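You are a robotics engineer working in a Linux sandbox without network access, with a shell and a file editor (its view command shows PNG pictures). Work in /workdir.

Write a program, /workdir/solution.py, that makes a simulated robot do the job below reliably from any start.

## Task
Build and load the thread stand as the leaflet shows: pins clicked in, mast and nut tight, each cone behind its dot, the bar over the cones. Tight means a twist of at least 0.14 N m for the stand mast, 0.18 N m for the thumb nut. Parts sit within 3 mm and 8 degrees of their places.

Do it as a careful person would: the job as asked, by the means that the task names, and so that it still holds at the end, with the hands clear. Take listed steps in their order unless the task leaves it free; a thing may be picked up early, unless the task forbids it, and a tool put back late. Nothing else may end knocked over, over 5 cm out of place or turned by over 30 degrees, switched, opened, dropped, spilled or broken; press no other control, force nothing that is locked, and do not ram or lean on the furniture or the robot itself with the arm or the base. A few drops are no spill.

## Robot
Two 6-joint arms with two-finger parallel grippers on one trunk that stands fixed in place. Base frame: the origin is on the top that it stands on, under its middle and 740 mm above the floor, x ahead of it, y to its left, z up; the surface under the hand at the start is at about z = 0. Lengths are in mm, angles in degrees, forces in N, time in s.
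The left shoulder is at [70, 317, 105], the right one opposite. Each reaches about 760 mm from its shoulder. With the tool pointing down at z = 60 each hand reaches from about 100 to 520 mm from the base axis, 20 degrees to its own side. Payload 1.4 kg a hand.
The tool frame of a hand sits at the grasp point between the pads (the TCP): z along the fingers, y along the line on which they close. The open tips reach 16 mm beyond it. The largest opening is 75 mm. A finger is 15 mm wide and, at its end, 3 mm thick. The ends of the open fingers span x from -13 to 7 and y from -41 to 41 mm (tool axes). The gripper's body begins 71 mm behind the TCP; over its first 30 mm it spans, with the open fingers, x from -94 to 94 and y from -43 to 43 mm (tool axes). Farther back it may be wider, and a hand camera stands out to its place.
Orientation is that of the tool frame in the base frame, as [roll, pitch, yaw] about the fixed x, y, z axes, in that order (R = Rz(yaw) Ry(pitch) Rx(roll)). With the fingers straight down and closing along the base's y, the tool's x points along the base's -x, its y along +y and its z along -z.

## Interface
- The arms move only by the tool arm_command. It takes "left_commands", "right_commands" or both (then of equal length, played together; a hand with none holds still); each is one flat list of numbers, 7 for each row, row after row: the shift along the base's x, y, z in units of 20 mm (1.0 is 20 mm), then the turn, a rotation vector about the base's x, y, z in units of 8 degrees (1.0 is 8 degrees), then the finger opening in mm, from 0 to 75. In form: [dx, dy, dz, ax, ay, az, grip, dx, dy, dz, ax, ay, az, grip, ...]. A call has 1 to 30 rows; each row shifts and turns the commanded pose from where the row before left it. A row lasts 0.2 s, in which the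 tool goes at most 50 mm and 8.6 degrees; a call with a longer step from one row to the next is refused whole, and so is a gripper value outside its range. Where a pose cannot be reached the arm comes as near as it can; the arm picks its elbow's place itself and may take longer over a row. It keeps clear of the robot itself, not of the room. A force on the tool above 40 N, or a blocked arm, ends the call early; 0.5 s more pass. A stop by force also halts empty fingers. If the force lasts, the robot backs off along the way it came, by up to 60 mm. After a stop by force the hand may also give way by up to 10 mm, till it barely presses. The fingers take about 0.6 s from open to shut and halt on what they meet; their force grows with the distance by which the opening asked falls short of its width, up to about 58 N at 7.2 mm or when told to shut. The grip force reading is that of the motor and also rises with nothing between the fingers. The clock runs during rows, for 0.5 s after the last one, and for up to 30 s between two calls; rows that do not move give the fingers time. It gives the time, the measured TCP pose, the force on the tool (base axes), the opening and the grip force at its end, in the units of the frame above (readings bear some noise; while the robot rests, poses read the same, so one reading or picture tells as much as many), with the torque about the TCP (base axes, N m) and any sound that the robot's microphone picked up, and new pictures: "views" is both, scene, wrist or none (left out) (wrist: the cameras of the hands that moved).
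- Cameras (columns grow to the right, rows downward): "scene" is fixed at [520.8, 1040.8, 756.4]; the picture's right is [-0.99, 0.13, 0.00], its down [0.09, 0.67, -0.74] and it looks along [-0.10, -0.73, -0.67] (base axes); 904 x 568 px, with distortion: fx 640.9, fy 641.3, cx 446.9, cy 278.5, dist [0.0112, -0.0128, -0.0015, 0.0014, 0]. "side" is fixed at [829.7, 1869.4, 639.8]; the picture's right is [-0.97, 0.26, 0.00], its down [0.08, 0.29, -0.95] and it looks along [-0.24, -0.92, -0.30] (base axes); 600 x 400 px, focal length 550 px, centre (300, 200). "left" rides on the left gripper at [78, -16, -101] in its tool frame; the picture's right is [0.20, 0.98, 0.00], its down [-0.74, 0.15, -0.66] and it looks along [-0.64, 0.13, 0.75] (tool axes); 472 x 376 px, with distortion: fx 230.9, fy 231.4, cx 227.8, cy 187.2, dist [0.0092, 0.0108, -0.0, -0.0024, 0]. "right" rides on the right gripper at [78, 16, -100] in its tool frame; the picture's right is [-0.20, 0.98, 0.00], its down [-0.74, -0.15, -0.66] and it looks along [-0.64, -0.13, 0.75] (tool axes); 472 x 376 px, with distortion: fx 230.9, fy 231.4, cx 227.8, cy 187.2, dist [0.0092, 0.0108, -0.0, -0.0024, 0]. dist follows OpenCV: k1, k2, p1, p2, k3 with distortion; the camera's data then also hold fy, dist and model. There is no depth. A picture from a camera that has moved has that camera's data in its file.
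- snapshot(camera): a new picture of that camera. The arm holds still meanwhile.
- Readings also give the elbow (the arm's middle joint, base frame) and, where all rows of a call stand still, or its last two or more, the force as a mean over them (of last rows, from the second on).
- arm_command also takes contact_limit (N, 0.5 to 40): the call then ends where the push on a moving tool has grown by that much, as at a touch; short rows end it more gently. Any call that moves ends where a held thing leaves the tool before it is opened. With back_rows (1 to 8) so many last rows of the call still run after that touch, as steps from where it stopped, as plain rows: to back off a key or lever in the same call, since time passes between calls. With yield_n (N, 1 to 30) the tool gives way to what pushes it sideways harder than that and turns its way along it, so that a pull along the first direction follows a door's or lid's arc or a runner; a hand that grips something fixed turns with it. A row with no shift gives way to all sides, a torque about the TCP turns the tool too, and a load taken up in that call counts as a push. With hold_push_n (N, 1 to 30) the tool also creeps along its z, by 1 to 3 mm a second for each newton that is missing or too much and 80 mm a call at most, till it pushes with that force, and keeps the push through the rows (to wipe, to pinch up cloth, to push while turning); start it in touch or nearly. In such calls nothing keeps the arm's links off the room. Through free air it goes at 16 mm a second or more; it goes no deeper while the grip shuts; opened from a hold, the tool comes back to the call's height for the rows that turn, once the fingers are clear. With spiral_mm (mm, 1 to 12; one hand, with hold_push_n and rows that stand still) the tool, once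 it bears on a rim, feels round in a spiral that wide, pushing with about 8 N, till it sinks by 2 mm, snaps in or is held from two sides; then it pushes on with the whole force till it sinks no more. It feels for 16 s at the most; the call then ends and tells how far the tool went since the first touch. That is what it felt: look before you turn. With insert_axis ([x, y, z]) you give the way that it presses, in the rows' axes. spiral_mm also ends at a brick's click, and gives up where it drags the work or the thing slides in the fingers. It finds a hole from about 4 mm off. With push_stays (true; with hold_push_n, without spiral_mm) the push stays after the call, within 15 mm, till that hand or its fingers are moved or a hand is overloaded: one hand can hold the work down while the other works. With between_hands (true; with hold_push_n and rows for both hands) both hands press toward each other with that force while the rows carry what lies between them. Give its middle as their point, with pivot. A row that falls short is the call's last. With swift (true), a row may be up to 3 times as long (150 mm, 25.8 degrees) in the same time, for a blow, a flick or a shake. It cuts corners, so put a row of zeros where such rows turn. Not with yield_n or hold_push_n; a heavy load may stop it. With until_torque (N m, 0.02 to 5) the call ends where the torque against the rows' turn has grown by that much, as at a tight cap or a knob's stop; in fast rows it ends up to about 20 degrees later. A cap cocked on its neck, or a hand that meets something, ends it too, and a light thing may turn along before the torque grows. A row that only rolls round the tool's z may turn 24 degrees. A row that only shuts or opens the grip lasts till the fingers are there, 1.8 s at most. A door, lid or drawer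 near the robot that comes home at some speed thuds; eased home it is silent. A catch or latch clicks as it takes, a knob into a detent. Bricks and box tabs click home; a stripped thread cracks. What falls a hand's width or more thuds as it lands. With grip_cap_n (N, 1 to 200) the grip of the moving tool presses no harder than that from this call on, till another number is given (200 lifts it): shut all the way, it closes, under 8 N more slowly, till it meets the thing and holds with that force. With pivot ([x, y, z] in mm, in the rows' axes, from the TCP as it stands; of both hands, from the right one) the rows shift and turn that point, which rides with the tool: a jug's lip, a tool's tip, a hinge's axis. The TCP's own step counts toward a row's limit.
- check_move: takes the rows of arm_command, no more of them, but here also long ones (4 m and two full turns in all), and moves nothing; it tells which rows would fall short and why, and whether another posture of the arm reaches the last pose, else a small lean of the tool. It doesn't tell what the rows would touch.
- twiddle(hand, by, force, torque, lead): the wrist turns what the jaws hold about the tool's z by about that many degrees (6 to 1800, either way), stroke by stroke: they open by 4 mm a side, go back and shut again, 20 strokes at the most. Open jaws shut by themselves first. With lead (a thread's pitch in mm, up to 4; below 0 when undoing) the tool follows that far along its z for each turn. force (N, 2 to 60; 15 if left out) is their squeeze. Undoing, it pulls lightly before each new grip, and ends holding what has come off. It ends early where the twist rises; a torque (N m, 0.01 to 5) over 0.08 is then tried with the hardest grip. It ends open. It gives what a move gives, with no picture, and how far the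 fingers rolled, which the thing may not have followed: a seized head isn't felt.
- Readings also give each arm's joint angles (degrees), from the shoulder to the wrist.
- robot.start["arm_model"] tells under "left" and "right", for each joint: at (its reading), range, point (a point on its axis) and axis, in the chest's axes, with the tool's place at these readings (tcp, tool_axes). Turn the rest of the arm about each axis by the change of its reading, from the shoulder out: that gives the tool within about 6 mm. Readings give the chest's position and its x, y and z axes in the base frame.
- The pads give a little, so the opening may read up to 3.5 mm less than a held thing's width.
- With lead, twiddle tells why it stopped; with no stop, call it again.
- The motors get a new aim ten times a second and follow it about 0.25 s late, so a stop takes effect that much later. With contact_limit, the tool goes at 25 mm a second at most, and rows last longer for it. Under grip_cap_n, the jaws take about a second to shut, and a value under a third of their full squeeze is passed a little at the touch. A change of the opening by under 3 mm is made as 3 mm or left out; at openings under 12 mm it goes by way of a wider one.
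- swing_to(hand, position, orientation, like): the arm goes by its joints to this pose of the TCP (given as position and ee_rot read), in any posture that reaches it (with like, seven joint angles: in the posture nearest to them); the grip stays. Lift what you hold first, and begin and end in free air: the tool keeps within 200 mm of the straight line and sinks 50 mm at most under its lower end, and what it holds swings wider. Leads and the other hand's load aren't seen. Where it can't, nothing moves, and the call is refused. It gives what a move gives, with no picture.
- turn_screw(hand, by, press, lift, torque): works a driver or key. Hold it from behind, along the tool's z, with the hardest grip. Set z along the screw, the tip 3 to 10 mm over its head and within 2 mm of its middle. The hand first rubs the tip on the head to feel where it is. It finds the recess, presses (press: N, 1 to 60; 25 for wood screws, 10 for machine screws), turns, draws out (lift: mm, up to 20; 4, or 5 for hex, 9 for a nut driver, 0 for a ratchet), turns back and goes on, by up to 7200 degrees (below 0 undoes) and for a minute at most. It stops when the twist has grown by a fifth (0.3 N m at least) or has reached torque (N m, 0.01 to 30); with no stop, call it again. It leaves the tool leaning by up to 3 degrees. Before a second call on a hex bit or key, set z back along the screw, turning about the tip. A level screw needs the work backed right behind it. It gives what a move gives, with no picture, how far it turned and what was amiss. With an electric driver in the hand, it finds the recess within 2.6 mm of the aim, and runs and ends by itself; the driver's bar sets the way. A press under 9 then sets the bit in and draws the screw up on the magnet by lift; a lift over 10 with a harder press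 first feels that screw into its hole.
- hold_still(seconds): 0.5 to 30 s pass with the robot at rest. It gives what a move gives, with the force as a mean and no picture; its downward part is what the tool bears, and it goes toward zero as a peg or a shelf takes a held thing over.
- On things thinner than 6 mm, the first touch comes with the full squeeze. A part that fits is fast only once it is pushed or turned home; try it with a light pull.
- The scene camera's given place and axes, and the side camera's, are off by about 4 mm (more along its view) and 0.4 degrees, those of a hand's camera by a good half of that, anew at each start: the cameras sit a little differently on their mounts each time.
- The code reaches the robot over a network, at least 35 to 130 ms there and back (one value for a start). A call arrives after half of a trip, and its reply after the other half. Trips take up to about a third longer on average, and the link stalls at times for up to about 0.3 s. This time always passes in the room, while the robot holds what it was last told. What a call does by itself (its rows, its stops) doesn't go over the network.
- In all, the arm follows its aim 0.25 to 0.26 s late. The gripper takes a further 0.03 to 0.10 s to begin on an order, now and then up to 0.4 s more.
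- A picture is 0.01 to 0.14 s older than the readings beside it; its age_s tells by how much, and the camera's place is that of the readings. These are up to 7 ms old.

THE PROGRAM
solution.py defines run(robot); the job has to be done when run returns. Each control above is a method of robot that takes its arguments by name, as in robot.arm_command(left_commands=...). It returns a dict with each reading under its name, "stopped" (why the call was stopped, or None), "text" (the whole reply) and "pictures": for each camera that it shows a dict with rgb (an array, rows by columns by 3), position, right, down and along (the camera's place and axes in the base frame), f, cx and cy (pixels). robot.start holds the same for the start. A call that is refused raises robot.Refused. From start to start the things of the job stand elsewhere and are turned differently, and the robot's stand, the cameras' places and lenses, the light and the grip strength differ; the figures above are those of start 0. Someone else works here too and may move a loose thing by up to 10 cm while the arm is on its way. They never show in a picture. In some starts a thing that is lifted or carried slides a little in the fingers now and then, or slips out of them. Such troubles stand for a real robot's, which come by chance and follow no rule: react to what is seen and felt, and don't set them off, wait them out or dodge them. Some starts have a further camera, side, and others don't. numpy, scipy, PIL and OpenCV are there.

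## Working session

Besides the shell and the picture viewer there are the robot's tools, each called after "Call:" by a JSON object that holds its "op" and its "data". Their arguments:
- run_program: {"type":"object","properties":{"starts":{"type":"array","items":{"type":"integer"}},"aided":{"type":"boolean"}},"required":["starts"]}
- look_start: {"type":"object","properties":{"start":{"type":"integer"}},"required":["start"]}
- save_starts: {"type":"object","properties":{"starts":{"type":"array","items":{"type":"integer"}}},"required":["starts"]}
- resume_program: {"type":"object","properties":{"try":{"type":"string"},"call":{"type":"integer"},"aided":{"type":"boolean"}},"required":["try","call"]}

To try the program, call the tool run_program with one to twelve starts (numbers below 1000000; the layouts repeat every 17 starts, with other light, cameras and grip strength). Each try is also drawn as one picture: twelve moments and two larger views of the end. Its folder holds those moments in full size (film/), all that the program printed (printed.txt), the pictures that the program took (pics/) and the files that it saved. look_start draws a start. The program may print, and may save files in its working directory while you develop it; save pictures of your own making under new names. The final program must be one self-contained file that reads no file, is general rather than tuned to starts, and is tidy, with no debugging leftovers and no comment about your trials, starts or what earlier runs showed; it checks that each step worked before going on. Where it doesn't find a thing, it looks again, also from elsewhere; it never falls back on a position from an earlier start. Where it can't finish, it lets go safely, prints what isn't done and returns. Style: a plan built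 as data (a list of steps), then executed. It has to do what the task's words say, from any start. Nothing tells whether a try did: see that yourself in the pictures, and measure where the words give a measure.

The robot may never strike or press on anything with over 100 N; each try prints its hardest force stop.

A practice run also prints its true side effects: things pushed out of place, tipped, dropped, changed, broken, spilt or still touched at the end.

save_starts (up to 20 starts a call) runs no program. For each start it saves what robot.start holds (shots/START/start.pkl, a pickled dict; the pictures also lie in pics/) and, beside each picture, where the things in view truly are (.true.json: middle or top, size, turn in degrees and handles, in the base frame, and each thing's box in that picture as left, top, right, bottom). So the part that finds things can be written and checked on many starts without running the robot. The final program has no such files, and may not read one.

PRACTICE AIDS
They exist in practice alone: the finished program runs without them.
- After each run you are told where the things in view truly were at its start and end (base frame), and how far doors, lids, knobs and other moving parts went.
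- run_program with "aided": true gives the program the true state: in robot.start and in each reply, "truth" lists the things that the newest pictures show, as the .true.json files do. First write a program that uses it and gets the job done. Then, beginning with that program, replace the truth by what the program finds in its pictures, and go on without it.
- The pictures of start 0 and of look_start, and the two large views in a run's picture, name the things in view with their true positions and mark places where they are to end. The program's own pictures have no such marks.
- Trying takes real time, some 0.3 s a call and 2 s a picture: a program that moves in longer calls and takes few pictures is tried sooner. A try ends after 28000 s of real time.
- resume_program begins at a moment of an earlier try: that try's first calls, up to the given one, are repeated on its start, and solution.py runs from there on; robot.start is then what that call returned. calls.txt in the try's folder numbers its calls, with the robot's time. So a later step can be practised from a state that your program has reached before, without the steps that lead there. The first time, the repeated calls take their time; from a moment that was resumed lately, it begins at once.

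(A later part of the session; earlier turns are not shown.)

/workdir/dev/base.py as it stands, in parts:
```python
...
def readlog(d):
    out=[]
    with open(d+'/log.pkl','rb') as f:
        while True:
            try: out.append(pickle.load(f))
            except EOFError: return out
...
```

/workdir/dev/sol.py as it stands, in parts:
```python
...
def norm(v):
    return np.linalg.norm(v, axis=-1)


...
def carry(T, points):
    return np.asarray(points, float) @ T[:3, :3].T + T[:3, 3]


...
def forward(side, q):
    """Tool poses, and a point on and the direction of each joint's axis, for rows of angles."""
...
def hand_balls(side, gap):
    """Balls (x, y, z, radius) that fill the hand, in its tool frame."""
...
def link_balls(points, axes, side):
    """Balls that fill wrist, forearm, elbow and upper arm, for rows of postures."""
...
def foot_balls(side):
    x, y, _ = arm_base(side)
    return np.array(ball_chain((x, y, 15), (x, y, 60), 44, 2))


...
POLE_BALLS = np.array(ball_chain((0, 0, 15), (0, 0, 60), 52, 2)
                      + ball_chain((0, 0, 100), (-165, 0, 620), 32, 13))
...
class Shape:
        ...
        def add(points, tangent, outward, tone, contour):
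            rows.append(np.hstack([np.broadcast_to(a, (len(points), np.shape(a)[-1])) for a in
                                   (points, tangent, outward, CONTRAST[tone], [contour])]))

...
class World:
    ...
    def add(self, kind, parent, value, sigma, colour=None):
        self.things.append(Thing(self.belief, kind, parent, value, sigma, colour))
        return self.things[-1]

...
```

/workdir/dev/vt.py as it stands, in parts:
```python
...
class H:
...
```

```bash
cd /workdir; cat > dev/tr.sh <<'E'
#!/bin/bash
# tr.sh RUN [n]: troubles per start
for d in $(ls -d /workdir/runs/$1_start* | sort -V); do echo "== $(basename $d) probes: $(grep ' probe ' $d/notes.txt | awk '{print substr($4,1,3)}' | uniq -c | awk '{printf "%s%s ",$2,$1}') $(grep AUDIT $d/notes.txt | cut -d' ' -f3-)"; grep -e TROUBLE -e FOUND -e SLID -e REPLY -e ANEW -e FAIL -e GIVING $d/notes.txt | grep -v "\['heard: snap'\]" | sed -e 's/approached as far as the arm can: //' -e 's/  REPLY arm_command//' | cut -c1-150 | head -${2:-8}; done
E
chmod +x dev/tr.sh; dev/tr.sh 020 9
```

```text
== 020_start0 probes: mas1 pin4 hol4 con4  
#325 t512 TROUBLE the green cone is not where it was
#329 t514 FOUND green cone 0 P[179.24 -29.55 0.00][0.00 -0.00 -0.01]
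#481 t711  None ["left hand out of reach, row 15 (row 15: the arm would meet the robot's body; short by 3.0 mm and 1.0 degrees)"]
#481 t711 TROUBLE the left arm fell short (out of reach)
#487 t717  None ["left hand out of reach, row 2 (row 2: the arm would meet the robot's body; short by 5.0 mm and 0.0 degrees)"]
#487 t717 TROUBLE the left arm fell short (out of reach)
#493 t722  None ["left hand out of reach, row 2 (row 2: the arm would meet the robot's body; short by 5.0 mm and 0.0 degrees)"]
#493 t722 TROUBLE the left arm fell short (out of reach)
#499 t726  None ["left hand out of reach, row 2 (row 2: the arm would meet the robot's body; short by 5.0 mm and 0.0 degrees)"]
== 020_start4 probes: mas1 pin5 hol4 con4 bar1 nut1 cus1  AUDIT 0.45
#191 t306  stopped in row 2 (right hand): the arm was blocked; the commanded pose is now the measured one ['stops so far: 1', 'stopped in row 2 (right
#191 t306 TROUBLE the right arm fell short (stopped in row 2 (right hand): the arm was blocked; the commanded pose is now the measured one)
#192 t307  None ['stops so far: 1']
#193 t309  None ['stops so far: 1']
#194 t312  None ['stops so far: 1']
#197 t314  None ['stops so far: 1']
#199 t316  None ['stops so far: 1']
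#201 t318  None ['stops so far: 1']
#202 t320  None ['stops so far: 1']
== 020_start5 probes: mas1 pin4 hol4 con4 bar1 nut1 cus1  AUDIT 6.60
AUDIT 3.55
#489 t701  stopped in row 9 (right hand): the held thing left the tool; the commanded pose is now the measured one ['stopped in row 9 (right hand): th
#489 t701 TROUBLE the bar has slipped out of the fingers
#493 t703 FOUND bar 0 P[327.56 -263.12 0.01][-0.00 -0.00 33.73]
#523 t745  stopped in row 5 (right hand): the held thing left the tool; the commanded pose is now the measured one ['stopped in row 5 (right hand): th
#523 t745 TROUBLE the bar has slipped out of the fingers
#527 t747 FOUND bar 0 P[200.30 -95.58 -0.03][0.01 -0.00 10.54]
#806 t1215 TROUBLE the bar does not stay over the cones
#858 t1268 ANEW nut 6.27 P[18.11 -0.30 204.69][-0.86 0.14 0.00]
#936 t1440  stopped in row 19 (right hand): the held thing left the tool; the commanded pose is now the measured one ['stopped in row 19 (right hand):
== 020_start6 probes: mas1 pin4 hol4 con4 bar2 nut2 cus1  AUDIT 0.65
== 020_start7 probes: mas1 pin4 hol4 con4 bar1 nut2 cus1  AUDIT 0.31
== 020_start8 probes: mas2 pin8 hol4 con1  
#440 t596  stopped in row 11 (right hand): the held thing left the tool; the commanded pose is now the measured one ['stopped in row 11 (right hand): 
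#440 t596 TROUBLE the red cone has slipped out of the fingers
#458 t620 TROUBLE the red cone is nowhere to be found
#476 t644 TROUBLE the red cone is nowhere to be found
#495 t671 TROUBLE the red cone is nowhere to be found
#513 t692 TROUBLE the red cone is nowhere to be found
#532 t718 TROUBLE the red cone is nowhere to be found
#550 t742 TROUBLE the red cone is nowhere to be found
#568 t766 GIVING UP the red cone is nowhere to be found
== 020_start9 probes: mas1 pin4 hol4 con4 bar1 nut1 cus1  AUDIT 1.70
#289 t459 TROUBLE the right arm cannot reach along its line
#324 t514 SLID holder 0.86 0.96 P[-0.02 -0.10 -0.61][-0.40 0.10 0.00]
#413 t629  stopped in row 4 (right hand): the held thing left the tool; the commanded pose is now the measured one ['stopped in row 4 (right hand): th
#413 t629 TROUBLE the red cone has slipped out of the fingers
#418 t633 FOUND red cone 0 P[540.01 -492.20 0.04][-0.00 0.00 -0.08]
#463 t690 SLID yellow cone 0.60 0.84 P[-0.02 -0.04 -0.85][-0.12 -0.21 -0.01]
#571 t827 SLID nut 0.82 0.91 P[0.11 0.22 -0.06][-0.05 0.08 0.00]
== 020_start10 probes: mas1 pin5 hol4 con4 bar1 nut11 cus1  AUDIT -0.31
#208 t324 SLID pin 0.88 0.96 P[0.06 0.02 6.13][-0.06 0.02 0.00]
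#290 t425 TROUBLE there is no clear way for the right arm
#296 t447 TROUBLE there is no clear way for the right arm
#508 t725  None ["right hand out of reach, row 18 (row 18: the arm would meet the robot's body; short by 3.0 mm and 1.0 degrees)"]
#508 t725 TROUBLE the right arm fell short (out of reach)
#590 t821 SLID nut 0.78 0.94 P[0.74 0.09 -0.13][0.07 0.70 -0.00]
== 020_start11 probes:  
#27 t82 GIVING UP could not find: ['rack', 'holder', 'holder', 'holder', 'holder', 'cone', 'cone', 'cone', 'cone', 'bar', 'nut', 'cushion']
== 020_start12 probes:  
#27 t64 GIVING UP could not find: ['holder']
== 020_start13 probes: mas1 pin5 hol4 con4 bar1 nut1 cus3  AUDIT 0.26
#529 t776  stopped in row 5 (right hand): the held thing left the tool; the commanded pose is now the measured one ['stopped in row 5 (right hand): th
#529 t776 TROUBLE the bar has slipped out of the fingers
#533 t778 FOUND bar 0 P[214.75 -35.45 -0.02][-0.00 0.00 -1.33]
#742 t1190  stopped in row 20 (right hand): the held thing left the tool; the commanded pose is now the measured one ['stopped in row 20 (right hand):
#742 t1190 TROUBLE the right arm fell short (stopped in row 20 (right hand): the held thing left the tool; the commanded pose is now the measured one)
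#744 t1197 ANEW nut 6.29 P[18.29 0.36 204.64][-0.76 -0.08 0.00]
== 020_start14 probes: mas1 pin6 hol2  
#20 t35 SLID mast 0.76 0.83 P[0.06 0.09 -2.04][0.02 0.01 -0.01]
#176 t300 TROUBLE there is no clear way for the right arm
#181 t315 SLID pin 0.80 1.00 P[0.21 0.43 4.04][-0.46 0.00 0.00]
#215 t376 SLID pin 0.86 0.94 P[-0.04 -0.01 0.62][-0.07 0.08 0.01]
#276 t457 SLID holder 0.13 0.98 P[4.86 6.03 6.96][0.59 -0.35 0.07]
#298 t486  None ["right hand out of reach, row 5 (row 5: the arm would meet the robot's body; short by 6.0 mm and 0.0 degrees)"]
#298 t486 TROUBLE the right arm fell short (out of reach)
#304 t493  None ["right hand out of reach, row 6 (row 6: the arm would meet the robot's body; short by 6.0 mm and 0.0 degrees)"]
#304 t493 TROUBLE the right arm fell short (out of reach)
```

```bash
cd /workdir && cat > dev/nt.sh <<'E'
#!/bin/bash
# nt.sh RUN START a b [width] [grep -v pattern]
awk -v a=$3 -v b=$4 '{n=substr($1,2)+0} n>=a&&n<=b' /workdir/runs/$1_start$2/notes.txt | grep -v -e "${6:-XXXX}" -e 'stops so far: 1.\]$' | cut -c1-${5:-150}
E
chmod +x dev/nt.sh; for x in "5 478 490" "5 514 524" "8 430 441" "9 404 414" "13 520 530"; do echo "-- $x"; dev/nt.sh 020 $x 130 'look \|settle'; done
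cat > tmp/t34.py <<'E'
import sys;sys.path.insert(0,'/workdir/dev')
from rp import *
for s,n in ((5,489),(5,523),(8,440),(9,413),(13,529)):
    L={e[3]:e for e in readlog(f'runs/020_start{s}')}
    for k in range(n-3,n+1):
        e=L[k]
        if e[0]=='arm_command':
            r=np.reshape(e[1]['right_commands'],(-1,7))
            print(s,k,len(r),'steps',np.round(norm(r[:,:3])*20).astype(int)[:12],e[2]['right_position'],e[2]['right_finger_gap'],e[2]['right_gripper_force'],e[2].get('heard'))
E
OMP_NUM_THREADS=1 python3 tmp/t34.py
```

```text
-- 5 478 490
#478 t687 MOUNTED blue cone P[18.19 -134.41 33.83][-0.00 -0.05 -0.00] 89 0.99
#478 t687 CHECKPOINT 478
#479 t687 CARRY bar 4.34 right 35.00 270 270 P[439.29 -100.94 194.77][0.00 0.06 119.80]
#486 t696 closed bar 21.20 P[-2.32 7.06 18.35][106.67 107.82 -34.87]
#488 t697 inhand P[-0.05 6.82 17.98][106.80 107.26 -34.27] 21.20 159/1.00
#489 t701   REPLY arm_command stopped in row 9 (right hand): the held thing left the tool; the commanded pose is now the measured 
#489 t701 TROUBLE the bar has slipped out of the fingers
-- 5 514 524
#514 t730 CARRY bar 5.84 right 35.00 90 270 P[439.19 -100.81 194.77][0.00 0.06 119.88]
#522 t744 closed bar 21.20 P[-1.25 -8.14 18.76][-107.32 107.42 34.25]
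#523 t745   REPLY arm_command stopped in row 5 (right hand): the held thing left the tool; the commanded pose is now the measured 
#523 t745 TROUBLE the bar has slipped out of the fingers
-- 8 430 441
#437 t590 closed red cone 44.50 P[-0.59 -1.73 79.23][26.66 148.04 -7.36]
#439 t592 inhand P[0.25 0.03 78.76][26.53 148.63 -7.39] 44.50 108/0.92
#440 t596   REPLY arm_command stopped in row 11 (right hand): the held thing left the tool; the commanded pose is now the measured
#440 t596 TROUBLE the red cone has slipped out of the fingers
-- 9 404 414
#412 t628 closed red cone 44.90 P[-0.16 -0.25 81.18][26.41 147.90 -7.51]
#413 t629   REPLY arm_command stopped in row 4 (right hand): the held thing left the tool; the commanded pose is now the measured 
#413 t629 TROUBLE the red cone has slipped out of the fingers
-- 13 520 530
#520 t760 CARRY bar 6.59 right 35.00 270 270 P[439.42 -101.03 194.65][0.03 0.05 119.96]
#528 t774 closed bar 21.20 P[1.24 8.46 20.08][106.92 107.50 -34.12]
#529 t776   REPLY arm_command stopped in row 5 (right hand): the held thing left the tool; the commanded pose is now the measured 
#529 t776 TROUBLE the bar has slipped out of the fingers
5 486 1 steps [0] [233.3, -320.1, 21.4] 21.2 58.5 None
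5 487 4 steps [10 11 10  9] [234.2, -320.3, 55.8] 21.2 58.1 None
5 489 25 steps [ 9 16 20 19 19 19 18 18 18 17 17 17] [323.4, -265.0, 151.5] 0.0 40.0 None
5 520 2 steps [6 5] [198.8, -96.4, 23.5] 48.0 0.1 None
5 522 1 steps [0] [198.9, -96.8, 22.9] 21.2 58.1 None
5 523 5 steps [ 8 10  8  8  7] [197.9, -98.3, 57.0] 0.0 44.8 None
8 437 1 steps [0] [482.5, -375.8, 73.1] 44.5 22.0 None
8 438 4 steps [11 12 12 11] [480.6, -376.3, 101.6] 44.5 22.5 None
8 440 21 steps [ 3  5 12 15 15 15 15 15 15 15 15 15] [512.1, -269.4, 179.1] 9.9 0.1 None
9 411 1 steps [2] [539.2, -489.7, 77.7] 70.3 0.0 None
9 412 1 steps [0] [539.4, -489.8, 77.6] 44.9 22.9 None
9 413 4 steps [1 7 9 8] [541.6, -490.7, 112.3] 38.9 21.7 None
13 526 2 steps [6 5] [209.0, -30.2, 28.7] 47.9 0.0 None
13 528 1 steps [0] [209.1, -30.2, 28.7] 21.2 54.0 None
13 529 5 steps [ 9 10  8  9  7] [209.2, -31.4, 60.4] 0.0 39.9 None
```

```bash
cd /workdir && cat > tmp/t35.py <<'E'
import sys;sys.path.insert(0,'/workdir/dev')
from rp import *
import glob
for d in sorted(glob.glob('runs/0[012]*_start*')):
    try: L=readlog(d)
    except Exception: continue
    if not L: continue
    seen=set()
    for e in L[1:]:
        if e[0]!='arm_command' or "robot's body" not in e[2].get('text',''): continue
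        s='left' if 'left_commands' in e[1] else 'right'
        q=np.delete(e[2][s+'_joint angles'],2);key=tuple((q/3).round())
        if key in seen: continue
        seen.add(key)
        T,P,A=forward(s,q);H=hand_balls(s,e[2][s+'_finger_gap']);H[:,:3]=carry(T[0],H[:,:3]);Lk=link_balls(P,A,s)[0]
        a=np.vstack([H,Lk[:3]]);out=''
        for name,b in (('pole',POLE_BALLS),('own',np.vstack([Lk[-10:],foot_balls(s)]))):
            aa=a if name=='pole' else H
            D=cdist(aa[:,:3],b[:,:3])-aa[:,3:]-b[:,3];i,j=np.unravel_index(D.argmin(),D.shape)
            out+=f' {name} {D.min():.0f} ball{i-len(H)} {aa[i].round()} vs {b[j].round()}'
        print(d[5:],e[3],s[0],q.round(),out)
E
OMP_NUM_THREADS=1 python3 tmp/t35.py; python3 - <<'E'
import pickle
s=pickle.load(open('/workdir/shots/0/start.pkl','rb'));print(s['text'][:600] if 'text' in s else '',[k for k in s])
E
```

```text
004_start1 ('right', array([ 200., -240.,   80.]), array([[-0.93, -0.34,  0.16],
       [-0.34,  0.94,  0.06],
       [-0.17,  0.  , -0.98]])) r [ 29. -24. 134.  64.  90. -17.]  pole 201 ball-28 [ 172. -187.  135.   12.] vs [ 0.  0. 60. 52.] own -3 ball-1 [ 113. -294.  175.   20.] vs [  59. -301.  153.   42.]
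020_start0 481 l [ 30. -30. 142.  73.  57. -94.]  pole 166 ball-42 [103. 195. 105.   7.] vs [ 0.  0. 60. 52.] own 19 ball-29 [123. 233. 115.  12.] vs [ 77. 290. 105.  42.]
020_start0 487 l [ 31. -30. 147.  70.  56. -97.]  pole 155 ball-30 [146. 150. 127.  12.] vs [ 0.  0. 60. 52.] own 11 ball-13 [126. 242. 118.  16.] vs [ 77. 290. 105.  42.]
020_start0 493 l [ 31. -30. 147.  69.  56. -98.]  pole 155 ball-30 [147. 150. 126.  12.] vs [ 0.  0. 60. 52.] own 13 ball-13 [128. 242. 117.  16.] vs [ 77. 290. 105.  42.]
020_start0 499 l [ 31. -30. 146.  70.  56. -97.]  pole 156 ball-30 [147. 150. 127.  12.] vs [ 0.  0. 60. 52.] own 12 ball-13 [127. 243. 118.  16.] vs [ 77. 290. 105.  42.]
020_start0 505 l [ 30. -30. 146.  71.  56. -98.]  pole 157 ball-30 [146. 151. 130.  12.] vs [ 0.  0. 60. 52.] own 11 ball-13 [127. 244. 121.  16.] vs [ 77. 290. 105.  42.]
020_start0 515 l [ 31. -30. 145.  72.  56. -98.]  pole 159 ball-30 [147. 150. 137.  12.] vs [ 0.  0. 60. 52.] own 15 ball-29 [118. 234. 104.  12.] vs [ 77. 290. 105.  42.]
020_start0 519 l [ 30. -31. 143.  75.  56. -98.]  pole 162 ball-46 [144. 162. 103.   7.] vs [ 0.  0. 60. 52.] own 12 ball-29 [116. 237. 113.  12.] vs [ 77. 290. 105.  42.]
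020_start10 508 r [  2. -30. 144.  69.  56. -84.]  pole 211 ball-26 [ 153. -215.  141.   12.] vs [ 0.  0. 60. 52.] own 20 ball-13 [ 150. -277.  131.   16.] vs [  80. -299.  105.   42.]
020_start14 298 r [81. 50. 46. 78. 92. 66.]  pole 115 ball-1 [ 11. 163. 171.  20.] vs [-14.   0. 143.  32.] own 67 ball-7 [138. 173. 240.  34.] vs [120.  64. 319.  36.]
020_start14 310 r [81. 49. 47. 75. 91. 66.]  pole 118 ball-1 [ 12. 166. 171.  20.] vs [-14.   0. 143.  32.] own 69 ball-7 [138. 174. 240.  34.] vs [120.  63. 320.  36.]
020_start14 316 r [80. 50. 47. 76. 92. 66.]  pole 118 ball-1 [ 12. 166. 169.  20.] vs [-14.   0. 143.  32.] own 68 ball-7 [139. 174. 238.  34.] vs [121.  64. 319.  36.]
020_start14 322 r [80. 50. 46. 76. 92. 66.]  pole 119 ball-1 [ 14. 167. 170.  20.] vs [-14.   0. 143.  32.] own 68 ball-7 [140. 175. 239.  34.] vs [121.  63. 319.  36.]
t: 0.0
left_position: [160.6, 541.7, 129.3]
left_ee_rot: [179.4, -0.4, -179.9]
left_force: [-0.3, 0.5, 0.1]
left_torque: [0.03, -0.01, -0.03]
left_finger_gap: 75.0
left_gripper_force: 0.1
left_joint angles: [-58.7, 1.8, 0.0, 101.8, 76.1, 90.6, -58.6]
left_elbow: [75.1, 323.9, 369.0]
right_position: [388.9, -221.1, 131.0]
right_ee_rot: [179.7, -0.6, -179.9]
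right_force: [0.8, 0.0, 0.3]
right_torque: [0.03, 0.02, -0.02]
right_finger_gap: 75.0
right_gripper_force: 0.2
right_joint angles: [11.8, 25.2, 0.0, 72.4, 82.9, 89.6, 11.7]
right_elbow: [190.1, -272.7, 344.3]
chest position: [-0.1, 0.0, 105. ['stopped', 'text', 't', 'left_position', 'left_ee_rot', 'left_force', 'left_torque', 'left_finger_gap', 'left_gripper_force', 'left_joint angles', 'left_elbow', 'right_position', 'right_ee_rot', 'right_force', 'right_torque', 'right_finger_gap', 'right_gripper_force', 'right_joint angles', 'right_elbow', 'chest position', 'chest axes', 'pictures', 'arm_model']
```

```bash
cd /workdir && wc -l dev/src/*.py && cat dev/src/00_head.py dev/src/10_kin.py
```

```text
   118 dev/src/00_head.py
   134 dev/src/10_kin.py
   175 dev/src/20_shapes.py
   191 dev/src/30_belief.py
   277 dev/src/40_vision.py
    99 dev/src/45_find.py
   234 dev/src/50_world.py
   284 dev/src/60_move.py
   120 dev/src/65_survey.py
   177 dev/src/70_grasp.py
   172 dev/src/80_hands.py
   137 dev/src/85_fasten.py
   219 dev/src/90_plan.py
  2337 total
"""Build and load the thread stand as its leaflet shows.

One Kalman filter holds the places of all things and the errors of the arms and cameras; it is
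updated by fitting the outlines of the things to every picture. The plan is a list of steps. Each
step picks a part, carries it on a collision-free path, homes in by sight, fits it and checks it.
Lengths are in mm, angles in degrees (rotation vectors in radians), forces in N.
"""
import contextlib
import itertools
import re  # DBG
from dataclasses import dataclass, replace

import cv2
import numpy as np
from scipy.sparse.csgraph import dijkstra
from scipy.spatial.distance import cdist
from scipy.spatial.transform import Rotation

UP = np.array([0.0, 0.0, 1.0])
DEG = np.pi / 180


class Trouble(Exception):
    """A part of a step did not work out."""


class Blocked(Trouble):
    """There is no clear way for an arm."""


class Astray(Trouble):
    """A thing is not where it was believed to be."""

    def __init__(self, thing):
        super().__init__(f"the {thing.name} is not where it was")
        self.thing = thing


class Slipped(Trouble):
    """The held thing has left the fingers."""

    def __init__(self, thing):
        super().__init__(f"the {thing.name} has slipped out of the fingers")
        self.thing = thing


# ---------------------------------------------------------------- rigid motions

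def rot(vector):
    return cv2.Rodrigues(np.array(vector, float))[0]


def rotvec(R):
    return Rotation.from_matrix(R).as_rotvec()


def norm(v):
    return np.linalg.norm(v, axis=-1)


def unit(v):
    return v / (norm(v)[..., None] + 1e-12)


def pose(p=(0, 0, 0), R=None, yaw=0.0):
    T = np.eye(4)
    T[:3, :3] = rot(UP * yaw * DEG) if R is None else R
    T[:3, 3] = p
    return T


def inv(T):
    return pose(-T[:3, :3].T @ T[:3, 3], T[:3, :3].T)


def carry(T, points):
    return np.asarray(points, float) @ T[:3, :3].T + T[:3, 3]


def shifted(T, by):
    return pose(T[:3, 3] + by, T[:3, :3])


def turned(T, vector, about):
    R = rot(vector)
    return pose(about + R @ (T[:3, 3] - about), R @ T[:3, :3])


def blend(A, B, t):
    turn = rot(t * rotvec(B[:3, :3] @ A[:3, :3].T))
    return pose(A[:3, 3] + t * (B[:3, 3] - A[:3, 3]), turn @ A[:3, :3])


def angle_between(A, B):
    return norm(rotvec(B[:3, :3] @ A[:3, :3].T)) / DEG


def bearing(v):
    return np.arctan2(v[1], v[0]) / DEG


def towards(heading):
    return np.array([np.cos(heading * DEG), np.sin(heading * DEG), 0.0])


def wrap(angle, period=360):
    return (angle + period / 2) % period - period / 2


def tilt_of(T):
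    return np.arccos(np.clip(T[2, 2], -1, 1)) / DEG


def tool_pose(p, heading, pitch):
    """The fingers close along a level line and lean from straight down towards the heading."""
    return pose(p, rot(UP * heading * DEG) @ rot((0, -pitch * DEG, 0)) @ np.diag([-1.0, 1, -1]))


# ---------------------------------------------------------------- the robot's build

SIGN = {"left": 1.0, "right": -1.0}
JOINT_LOW = np.array([-148.0, -88, 14, -88, 2, -118])
JOINT_HIGH = np.array([173.0, 118, 175, 88, 178, 118])
UPPER_ARM, FOREARM, FOREARM_DROP, WRIST, HAND, HAND_OFFSET = 264.0, 245.0, 60.0, 74.0, 166.3, 44.0
OPEN, LINK_BALLS = 75.0, 14
STIFFNESS = np.array([80, 80, 80, 10, 10, 10]) * DEG  # of the joints, in N m per degree
FRICTION_LAG = np.array([0.3, 0.58, 0.6, 0.55, 0.42, 0.38])


def arm_base(side):
    return np.array([60.0, 300 * SIGN[side], 105.0])


def forward(side, q):
    """Tool poses, and a point on and the direction of each joint's axis, for rows of angles."""
    s = SIGN[side]
    q = np.atleast_2d(q)[:, :, None] * DEG
    out = np.cos(q[:, 0]) * [1, 0, 0] - s * np.sin(q[:, 0]) * [0, 1, 0]
    across = np.cross(UP, out)

    def leaning(angle):
        return np.sin(angle) * out + np.cos(angle) * UP

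    base = np.broadcast_to(arm_base(side), out.shape)
    shoulder = base + 20 * out
    elbow = shoulder + UPPER_ARM * leaning(q[:, 1])
    bend = q[:, 1] + q[:, 2]
    wrist = elbow + FOREARM * leaning(bend) - FOREARM_DROP * leaning(bend + np.pi / 2)
    link, side_axis = leaning(bend + q[:, 3]), leaning(bend + q[:, 3] + np.pi / 2)
    knuckle = wrist + WRIST * link
    z = np.sin(q[:, 4]) * link - s * np.cos(q[:, 4]) * across
    x = np.cos(q[:, 5]) * side_axis - s * np.sin(q[:, 5]) * np.cross(z, side_axis)
    T = np.zeros((len(q), 4, 4))
    T[:, :3] = np.stack([x, np.cross(z, x), z, knuckle + HAND * z + HAND_OFFSET * x], -1)
    T[:, 3, 3] = 1
    points = np.stack([base, shoulder, elbow, wrist, knuckle, knuckle], 1)
    axes = np.stack([-s * UP + 0 * out, across, across, across, -s * side_axis, -s * z], 1)
    return T, points, axes


def inverse(side, T):
    """Joint angles for tool poses, elbow up; NaN where the arm is too short."""
    s = SIGN[side]
    T = np.reshape(T, (-1, 4, 4))
    x, z = T[:, :3, 0], T[:, :3, 2]
    knuckle = T[:, :3, 3] - HAND_OFFSET * x - HAND * z - arm_base(side)
    out = unit(knuckle * [1, 1, 0])
    across = np.cross(UP, out)
    sideways = (z * across).sum(1)
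    link = unit(z - sideways[:, None] * across)
    wrist = knuckle - WRIST * link
    r, h = (wrist * out).sum(1) - 20, wrist[:, 2]
    lower = np.hypot(FOREARM, FOREARM_DROP)
    c = (r * r + h * h - UPPER_ARM ** 2 - lower ** 2) / (2 * UPPER_ARM * lower)
    bend = np.arccos(np.where(np.abs(c) <= 1, c, np.nan))
    q2 = np.arctan2(r, h) - np.arctan2(lower * np.sin(bend), UPPER_ARM + lower * c)
    q3 = bend + np.arctan2(FOREARM_DROP, FOREARM)
    q4 = wrap(np.arctan2((link * out).sum(1), link[:, 2]) - q2 - q3, 2 * np.pi)
    side_axis = np.cross(across, link)
    q6 = -s * np.arctan2((x * np.cross(z, side_axis)).sum(1), (x * side_axis).sum(1))
    q1 = -s * np.arctan2(out[:, 1], out[:, 0])
    return np.stack([q1, q2, q3, q4, np.arccos(np.clip(-s * sideways, -1, 1)), q6], 1) / DEG


def joint_margin(q):
    return np.nan_to_num(np.minimum(q - JOINT_LOW, JOINT_HIGH - q).min(-1), nan=-99.0)


def ball_chain(a, b, radius, count):
    return [(*p, radius) for p in np.linspace(a, b, count)]


def hand_balls(side, gap):
    """Balls (x, y, z, radius) that fill the hand, in its tool frame."""
    balls = []
    for z, far, thick in ((15, -8, 4), (9, -13, 4), (2, -19, 5), (-6, -26, 6.5), (-15, -34, 9),
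                          (-27, -45, 14), (-41, -58, 20), (-58, -80, 25)):
        r = thick / 2
        for y in (-gap / 2 - r, gap / 2 + r):
            balls += ball_chain((5 - r, y, z), (far + r, y, z), r, 2 + int((5 - far) / (thick + 7)))
    for y in (-34, -11, 11, 34):
        balls += ball_chain((-10, y, -84), (-78, y, -84), 16, 4)
    balls += ball_chain((-44, 0, -112), (-44, 0, -170), 34, 3)
    balls += ball_chain((0, 4, -140), (66, 14, -116), 10, 5) + [(86, 17, -109, 20)]
    return np.array(balls) * [1, -SIGN[side], 1, 1]


def link_balls(points, axes, side):
    """Balls that fill wrist, forearm, elbow and upper arm, for rows of postures."""
    _, shoulder, elbow, wrist, knuckle, _ = np.moveaxis(points, 1, 0)
    balls = [(knuckle - 52 * -SIGN[side] * axes[:, 4], 40), (knuckle, 36), (wrist, 42)]
    crest = elbow + FOREARM_DROP * unit(np.cross(wrist - elbow, axes[:, 2]))
    balls += [(wrist + t * (crest - wrist), 36) for t in (0.2, 0.4, 0.6, 0.8)]
    balls += [(crest, 48), (elbow, 56)]
    balls += [(elbow + t * (shoulder - elbow), 42) for t in (0.2, 0.4, 0.6, 0.8, 1)]
    return np.stack([np.c_[c, np.full(len(c), r)] for c, r in balls], 1)


def foot_balls(side):
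    x, y, _ = arm_base(side)
    return np.array(ball_chain((x, y, 15), (x, y, 60), 44, 2))


def shoulder_balls(side):
    """Balls that an arm fills in any posture."""
    x, y, z = arm_base(side)
    return np.array(ball_chain((x, y, 15), (x, y, z + 90), 46, 5))


POLE_BALLS = np.array(ball_chain((0, 0, 15), (0, 0, 60), 52, 2)
                      + ball_chain((0, 0, 100), (-165, 0, 620), 32, 13))

# Edges of a finger that the hand's camera sees against the background, from end to end, with the
# finger to their right; y counts outward from its pad.
FINGER_EDGES = (((-16.0, 0.2, 5), (-45.9, 2.1, -28)), ((5.0, 7.0, -7), (5.1, 3.5, 13)),
                ((5.2, 22.1, -46), (5.2, 10.0, -17)))


def hand_outlines(side, gap):
    """Corner points of the convex pieces of the hand that block its own camera's view."""
    pieces = [[(x, y, z) for x, z in ((-45, -72), (-8, -72), (0, -112)) for y in (-47, 47)],
              [(4, y - gap / 2, z) for y in (-25, 36) for z in (-60, -68)]
              + [(-45, y - gap / 2, -68) for y in (-25, 36)]]
    for finger in (-1, 1):
        tip = [(5, 0, 18), (5, 3, 18), (-5, 0, 18), (-5, 3, 18)]
        waist = [(5, 0, -11), (5, 7.5, -11), (-30, 1, -11), (-30, 7.5, -11)]
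        root = [(5, 3, -65), (5, 25, -52), (5, 25, -65), (-75, 4, -60), (-58, 25, -60)]
        for piece in (tip + waist, waist + root):
            pieces.append([(x, finger * (gap / 2 + y), z) for x, y, z in piece])
    return [np.array(piece, float) * [1, -SIGN[side], 1] for piece in pieces]
```

```bash
cd /workdir && cat dev/src/20_shapes.py dev/src/30_belief.py
```

```text
# ---------------------------------------------------------------- the shapes of the things

# Weights of red, green and blue by which a thing of that tone stands out from what lies round it.
CONTRAST = {None: (0, 0, 0), "white": (0.35, 0.15, 0.5), "dark": (-0.6, -0.4, 0),
            "mint": (-1, 0.5, 0.5), "red": (0.8, -0.8, 0), "green": (-0.5, 1, -0.5),
            "blue": (-0.7, 0, 0.7), "yellow": (0.3, 0.4, -0.7), "pink": (0.5, -1, 0.5)}
THREAD_COLOURS = ("yellow", "green", "red", "blue")


class Shape:
    """Upright round bodies (x, y, [(radius, z), ...], tone), rims on level faces
    (x, y, z, radius, tone inside) and slabs (half x, half y, low z, high z, tone)."""

    def __init__(self, bodies=(), rims=(), slabs=()):
        self.bodies, self.rims, self.slabs = bodies, rims, slabs
        self.drums = np.array([(x, y, z0, z1, r0, r1) for x, y, profile, _ in bodies
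                               for (r0, z0), (r1, z1) in zip(profile, profile[1:]) if z1 > z0],
                              float).reshape(-1, 6)
        self.height = max([*self.drums[:, 3], *(slab[3] for slab in slabs)])
        self.radius = max([*(norm(self.drums[:, :2]) + self.drums[:, 4:].max(1)),
                           *(np.hypot(*slab[:2]) for slab in slabs)])
        ring = np.array([towards(a) for a in range(0, 360, 30)])
        self.hulls = [np.vstack([(x, y, z0) + r0 * ring, (x, y, z1) + r1 * ring])
                      for x, y, z0, z1, r0, r1 in self.drums]
        self.hulls += [np.array(list(itertools.product((-hx, hx), (-hy, hy), (low, high))))
                       for hx, hy, low, high, _ in slabs]

    def outline(self, eye, step):
        """Rows of (point, tangent, outward direction, contrast, is-contour) as seen from eye."""
        rows = []

        def add(points, tangent, outward, tone, contour):
            rows.append(np.hstack([np.broadcast_to(a, (len(points), np.shape(a)[-1])) for a in
                                   (points, tangent, outward, CONTRAST[tone], [contour])]))

        def circle(x, y, z, r):
            count = max(12, int(2 * np.pi * r / step))
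            a = np.arange(count) * 2 * np.pi / count
            radial = np.c_[np.cos(a), np.sin(a), 0 * a]
            return (x, y, z) + r * radial, np.cross(UP, radial), radial

        def line(a, b):
            count = max(1, int(norm(b - a) / step))
            return a + (np.arange(count)[:, None] + 0.5) / count * (b - a), unit(b - a)

        for x, y, profile, tone in self.bodies:
            corners = np.array([(0, profile[0][1]), *profile, (0, profile[-1][1])], float)
            faces = unit(np.diff(corners, axis=0)[:, ::-1] * [1, -1])
            for (r, z), below, above in zip(profile, faces, faces[1:]):
                if below[0] * above[1] - below[1] * above[0] <= 0:
                    continue
                points, tangent, radial = circle(x, y, z, r)
                front = [((eye - points) * (f[0] * radial + f[1] * UP)).sum(1) > 0
                         for f in (below, above)]
                middle = unit(below + above)
                k = front[0] != front[1]
                add(points[k], tangent[k], middle[0] * radial[k] + middle[1] * UP, tone, 1)
                if tone is None and below @ above < 0.5:
                    k = front[0] & front[1]
                    add(points[k], tangent[k], radial[k], None, 0)
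            for (r0, z0), (r1, z1) in zip(profile, profile[1:]):
                away = eye - (x, y, 0)
                ratio = (r0 + (r1 - r0) * (eye[2] - z0) / max(z1 - z0, 1e-6)) / norm(away[:2])
                if z1 - z0 < 1 or abs(ratio) >= 1:
                    continue
                for sense in (-1, 1):
                    radial = towards(bearing(away) + sense * np.arccos(ratio) / DEG)
                    add(*line((x, y, z0) + r0 * radial, (x, y, z1) + r1 * radial), radial, tone, 1)
        for x, y, z, r, tone in self.rims:
            if eye[2] > z:
                add(*circle(x, y, z, r), tone, 0)
        for hx, hy, low, high, tone in self.slabs:
            for out, reach, half in (((1, 0, 0), hx, hy), ((-1, 0, 0), hx, hy),
                                     ((0, 1, 0), hy, hx), ((0, -1, 0), hy, hx)):
                out = np.array(out, float)
                z = low if eye @ out > reach else high
                middle, along = reach * out + z * UP, (half - 3) * np.cross(UP, out)
                add(*line(middle - along, middle + along), out + (UP if z == high else -UP), tone, 1)
        return np.vstack(rows)

    def blocks(self, start, end):
        """Which of the straight lines from start to end run through the shape."""
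        way = end - start
        way = np.where(np.abs(way) < 1e-9, 1e-9, way)
        hit = np.zeros(len(start), bool)
        for hx, hy, low, high, _ in self.slabs:
            a = ([0.3 - hx, 0.3 - hy, low + 0.3] - start) / way
            b = ([hx - 0.3, hy - 0.3, high - 0.3] - start) / way
            hit |= np.minimum(a, b).max(1).clip(0) < np.maximum(a, b).min(1).clip(None, 1)
        x, y, z0, z1, r0, r1 = self.drums.T[:, :, None]
        a, b = (z0 + 0.05 - start[:, 2]) / way[:, 2], (z1 - 0.05 - start[:, 2]) / way[:, 2]
        first, last = np.minimum(a, b).clip(0), np.maximum(a, b).clip(None, 1)
        slope = (r1 - r0) / (z1 - z0)
        px, py = start[:, 0] - x, start[:, 1] - y
        r, dr = r0 - 0.3 + slope * (start[:, 2] - z0), slope * way[:, 2]
        square = way[:, 0] ** 2 + way[:, 1] ** 2 - dr ** 2
        linear = px * way[:, 0] + py * way[:, 1] - r * dr
        nearest = np.clip(-linear / np.maximum(square, 1e-9), first, last)
        inside = np.min([(square * t + 2 * linear) * t for t in (first, nearest, last)], 0)
        return hit | ((first < last) & (inside + px ** 2 + py ** 2 - r ** 2 < 0)).any(0)

    def distance(self, points):
        """How far points lie from the shape; below zero inside it."""
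        gaps = [np.stack([np.abs(points[:, 0]) - hx, np.abs(points[:, 1]) - hy,
                          np.maximum(low - points[:, 2], points[:, 2] - high)])
                for hx, hy, low, high, _ in self.slabs]
        for x, y, z0, z1, r0, r1 in self.drums:
            r = r0 + (r1 - r0) * np.clip((points[:, 2] - z0) / (z1 - z0), 0, 1)
            gaps.append(np.stack([np.hypot(points[:, 0] - x, points[:, 1] - y) - r,
                                  np.maximum(z0 - points[:, 2], points[:, 2] - z1)]))
        return np.min([np.sqrt((g.clip(0) ** 2).sum(0)) + g.max(0).clip(None, 0) for g in gaps], 0)

    def balls(self):
        """Balls (x, y, z, radius) along the shape's surface."""
        balls = []
        for x, y, z0, z1, r0, r1 in self.drums:
            size = min(r0, r1, 8, (z1 - z0) / 2)
            for t in np.linspace(0, 1, 1 + int((z1 - z0) / 12)):
                ring = r0 + t * (r1 - r0) - size
                centre = (x, y, z0 + size + t * (z1 - z0 - 2 * size))
                balls += [(*centre + ring * towards(a), size)
                          for a in range(0, 360, 45 if ring > 5 else 120 if ring > 1 else 360)]
        for hx, hy, low, high, _ in self.slabs:
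            r = (high - low) / 2
            for x in (r - hx, hx - r):
                balls += ball_chain((x, r - hy, low + r), (x, hy - r, low + r), r, int(hy / 7))
        return np.array(balls)


def rod(radius, low, high, tone=None, at=(0, 0)):
    return (*at, [(radius, low), (radius, high)], tone)


# The plate's x runs from the dots to the sockets, its y along their row.
ROW_X, DOT_X, RING_X, PLATE_TOP, BOSS_TOP, STUD_TOP = 18.0, -43.8, -36.5, 15.8, 29.7, 42.0
STATIONS = (135.1, 58.0, -58.0, -135.1)
RACK_MAST, RACK_PINS, RACK_FLOOR, RACK_TOP = -100.3, (-44.2, 3.8, 51.8, 99.8), 10.0, 25.8
PIN_LENGTH, MAST_SHOULDER, MAST_LENGTH = 82.0, 165.0, 185.0


def plate_shape(dots=(None,) * 4):
    return Shape(
        [rod(13, PLATE_TOP, BOSS_TOP - 0.2, at=(ROW_X, y)) for y in STATIONS]
        + [rod(11.5, PLATE_TOP, BOSS_TOP, at=(ROW_X, 0)), rod(3, BOSS_TOP, STUD_TOP, at=(ROW_X, 0)),
           rod(22.3, PLATE_TOP, 23, at=(RING_X, 0))],
        [(ROW_X, y, BOSS_TOP - 0.2, 6.2, "dark") for y in STATIONS]
        + [(DOT_X, y, PLATE_TOP, 8.8, tone) for y, tone in zip(STATIONS, dots)],
        [(62, 174.6, 3.6, PLATE_TOP - 1.4, "mint")])


def cone_shape(colour):
    return Shape([(0, 0, [(27.8, 6), (20.4, 100)], colour), rod(13.5, 100, 108, "white")],
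                 [(0, 0, 108, 10.3, "dark")])


SHAPES = {
    "plate": plate_shape(),
    "rack": Shape([rod(12.4, RACK_FLOOR, RACK_TOP, at=(0, y)) for y in (RACK_MAST, *RACK_PINS)],
                  [(0, y, RACK_TOP, 7.6, "dark") for y in RACK_PINS]
                  + [(0, RACK_MAST, RACK_TOP, 9.8, "dark")], [(24.3, 124.7, 0, 9.5, None)]),
    "easel": Shape(slabs=[(60, 208, 0, 115, None)]),
    "leaflet": Shape(slabs=[(150, 208, -3, 0, "white")]),
    "mast": Shape([rod(8, 0, MAST_SHOULDER), rod(12, 120.8, 146.8, "dark"),
                   rod(2.7, MAST_SHOULDER, MAST_LENGTH)]),
    "pin": Shape([(0, 0, [(6, 0), (6, 76), (3.5, PIN_LENGTH)], None)]),
    "holder": Shape([(0, 0, [(27.9, 0), (27.9, 4), (17.5, 4), (14.8, 35.8), (12.2, 40)], "white")],
                    [(0, 0, 40, 6.1, "dark")]),
    "bar": Shape(rims=[(0, 0, 10, 3.5, "dark")] + [(0, y, 10, 4.7, "dark") for y in STATIONS],
                 slabs=[(11, 150, 0, 10, "white")]),
    "nut": Shape([rod(14.5, 3, 18, "dark")], [(0, 0, 18, 3.5, "dark")]),
    "cushion": Shape([rod(19, 0, 21),
                      (0, 0, [(18.6, 21), (17.2, 24), (14, 28), (8.6, 31.5), (2, 33)], "pink")]),
}


# ---------------------------------------------------------------- what is known, and how well

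class Belief:
    """The joint covariance of all frames' errors."""

    def __init__(self):
        self.cov = np.zeros((0, 0))
        self.frames = []

    def admit(self, frame, sigma):
        start = len(self.cov)
        self.cov = np.pad(self.cov, (0, len(sigma)))
        frame.index = np.arange(start, len(self.cov))
        self.frames.append(frame)
        self.reset(frame.index, sigma)

    def reset(self, index, sigma):
        self.cov[index] = 0
        self.cov[:, index] = 0
        self.loosen(index, sigma)

    def loosen(self, index, sigma):
        self.cov[index, index] += np.square(sigma)

    def nudge(self, change):
        for frame in self.frames:
            if change[frame.index].any():
                frame.nudge(change[frame.index])

    def observe(self, slopes, miss, sigma):
        """Learn that slopes @ errors equals miss."""
        slopes = np.atleast_2d(slopes)
        gain = self.cov @ slopes.T @ np.linalg.inv(
            slopes @ self.cov @ slopes.T + np.eye(len(slopes)) * np.square(sigma))
        self.cov = self.cov - gain @ slopes @ self.cov
        self.nudge(gain @ np.atleast_1d(miss))

    def drop_last(self):
        start = self.frames.pop().index[0]
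        self.cov = self.cov[:start, :start]

    def save(self):
        return self.cov.copy(), [(frame.parent, frame.value.copy()) for frame in self.frames]

    def restore(self, saved):
        self.cov = saved[0].copy()
        for frame, (parent, value) in zip(self.frames, saved[1]):
            frame.parent, frame.value = parent, value.copy()


def spread(xy=0.0, z=0.0, tilt=0.0, yaw=0.0):
    return np.array([xy, xy, z, tilt * DEG, tilt * DEG, yaw * DEG])


def twists_at(twists, point):
    """Twists with their shift taken at a point instead of the origin."""
    return np.vstack([twists[:3] - np.cross(point, twists[3:].T).T, twists[3:]])


class Frame:
    """An uncertain pose relative to a parent frame (None: the robot's base frame)."""

    def __init__(self, belief, parent, value, sigma):
        self.belief, self.parent, self.value = belief, parent, value
        belief.admit(self, sigma)

    def pose(self):
        return self.parent.pose() @ self.value if self.parent else self.value

    def at(self, point=(0, 0, 0)):
        return carry(self.pose(), point)

    def nudge(self, change):
        self.value = self.value @ pose(change[:3], rot(change[3:]))

    def twists(self):
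        """How each error moves this frame: rows of shift at the base's origin, then of turn."""
        out = self.parent.twists() if self.parent else np.zeros((6, len(self.belief.cov)))
        T = self.pose()
        out[:3, self.index[:3]] = out[3:, self.index[3:]] = T[:3, :3]
        out[:3, self.index[3:]] = np.cross(T[:3, 3], T[:3, :3].T).T
        return out


class Fixed:
    """A pose that is taken as sure relative to a frame."""

    def __init__(self, parent, T):
        self.parent, self.value, self.twists = parent, inv(parent.pose()) @ T, parent.twists

    def pose(self):
        return self.parent.pose() @ self.value


class Joints:
    """An arm's read angles, put right by a lasting offset and a changing play in each joint and by
    an error of its base. The errors cancel at the TCP in the posture in which it was zeroed."""

    OFFSET = np.array([0.5, 0.6, 0.9, 3.0, 1.4, 2.6])
    PLAY = np.array([0.15, 0.15, 0.2, 0.3, 0.3, 0.25])
    ZEROED = np.array([0.5, 25, 74, 82, 90, 0.5])

    def __init__(self, belief, side):
        self.belief, self.side, self.q, self.value = belief, side, self.ZEROED, np.zeros(12)
        self.parent = self.base = Frame(belief, None, pose(), spread(60, 60, 0.7, 0.05))
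        self.cached = (None, None)
        belief.admit(self, np.r_[self.OFFSET, self.PLAY])
        belief.observe(twists_at(self.twists(), self.pose()[:3, 3])[:3], np.zeros(3), 1.5)

    def update(self, q):
        """Take a new reading; the play is forgotten as far as the joints have moved."""
        keep = np.exp(-(np.abs(q - self.q) + 0.1 * norm(q - self.q)) / 2) * 0.97
        play, cov = self.index[6:], self.belief.cov
        self.value[6:] *= keep
        cov[play] *= keep[:, None]
        cov[:, play] *= keep
        self.belief.loosen(play, self.PLAY * np.sqrt(1 - keep ** 2))
        self.q = q

    def error(self):
        return self.value[:6] + self.value[6:]

    def solved(self):
        q = self.q + self.error()
        if not np.array_equal(q, self.cached[0]):
            self.cached = q, [a[0] for a in forward(self.side, q)]
        return self.cached[1]

    def pose(self):
        return self.base.value @ self.solved()[0]

    def nudge(self, change):
        self.value = self.value + change

    def twists(self):
        _, points, axes = self.solved()
        points, axes = carry(self.base.value, points), axes @ self.base.value[:3, :3].T
        out = self.base.twists()
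        out[:, self.index] = np.tile(np.c_[np.cross(points, axes), axes].T * DEG, 2)
        return out


class Thing(Frame):
    """A thing on the table, on another thing or in a hand; its origin is the middle of its foot."""

    def __init__(self, belief, kind, parent, value, sigma, colour=None):
        super().__init__(belief, parent, value, sigma)
        self.kind, self.colour = kind, colour
        self.plainness = 1.0  # lowered when the thing has proved hard to make out
        self.name = f"{colour} {kind}" if colour else kind
        self.shape = cone_shape(colour) if kind == "cone" else SHAPES[kind]

    def put(self, parent, value, sigma):
        """Forget the thing's place and give it a new one."""
        self.parent, self.value = parent, value
        self.belief.reset(self.index, sigma)

    def hand_over(self, parent):
        """From now on the thing rides with another frame; what is known of its place is kept."""
        T = self.pose()
        twists = twists_at(self.twists() - parent.twists(), T[:3, 3])
        change = np.eye(len(self.belief.cov))
        change[self.index] = np.vstack([T[:3, :3].T @ twists[:3], T[:3, :3].T @ twists[3:]])
        self.belief.cov = change @ self.belief.cov @ change.T
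        self.parent, self.value = parent, inv(parent.pose()) @ T

    def rides_on(self, other):
        return self.parent is other or isinstance(self.parent, Thing) and self.parent.rides_on(other)

    def outline(self, eye, step):
        return self.shape.outline(eye, step)


class Fingers:
    """The open fingers as a mark by which a hand's camera finds its place on the hand."""

    shape = None

    def __init__(self, tool, gap):
        self.pose, self.twists, self.gap = tool.pose, tool.twists, gap

    def outline(self, eye, step):
        rows = []
        for finger, (a, b) in itertools.product((-1, 1), FINGER_EDGES):
            points = (np.linspace(a, b, 16) + (0, self.gap / 2, 0)) * (1, finger, 1)
            tangent = unit(points[-1] - points[0])
            outward = finger * unit(np.cross(points[0] - eye, tangent))
            rows += [np.r_[p, tangent, outward, CONTRAST["dark"], 0] for p in points]
        return np.array(rows)
```

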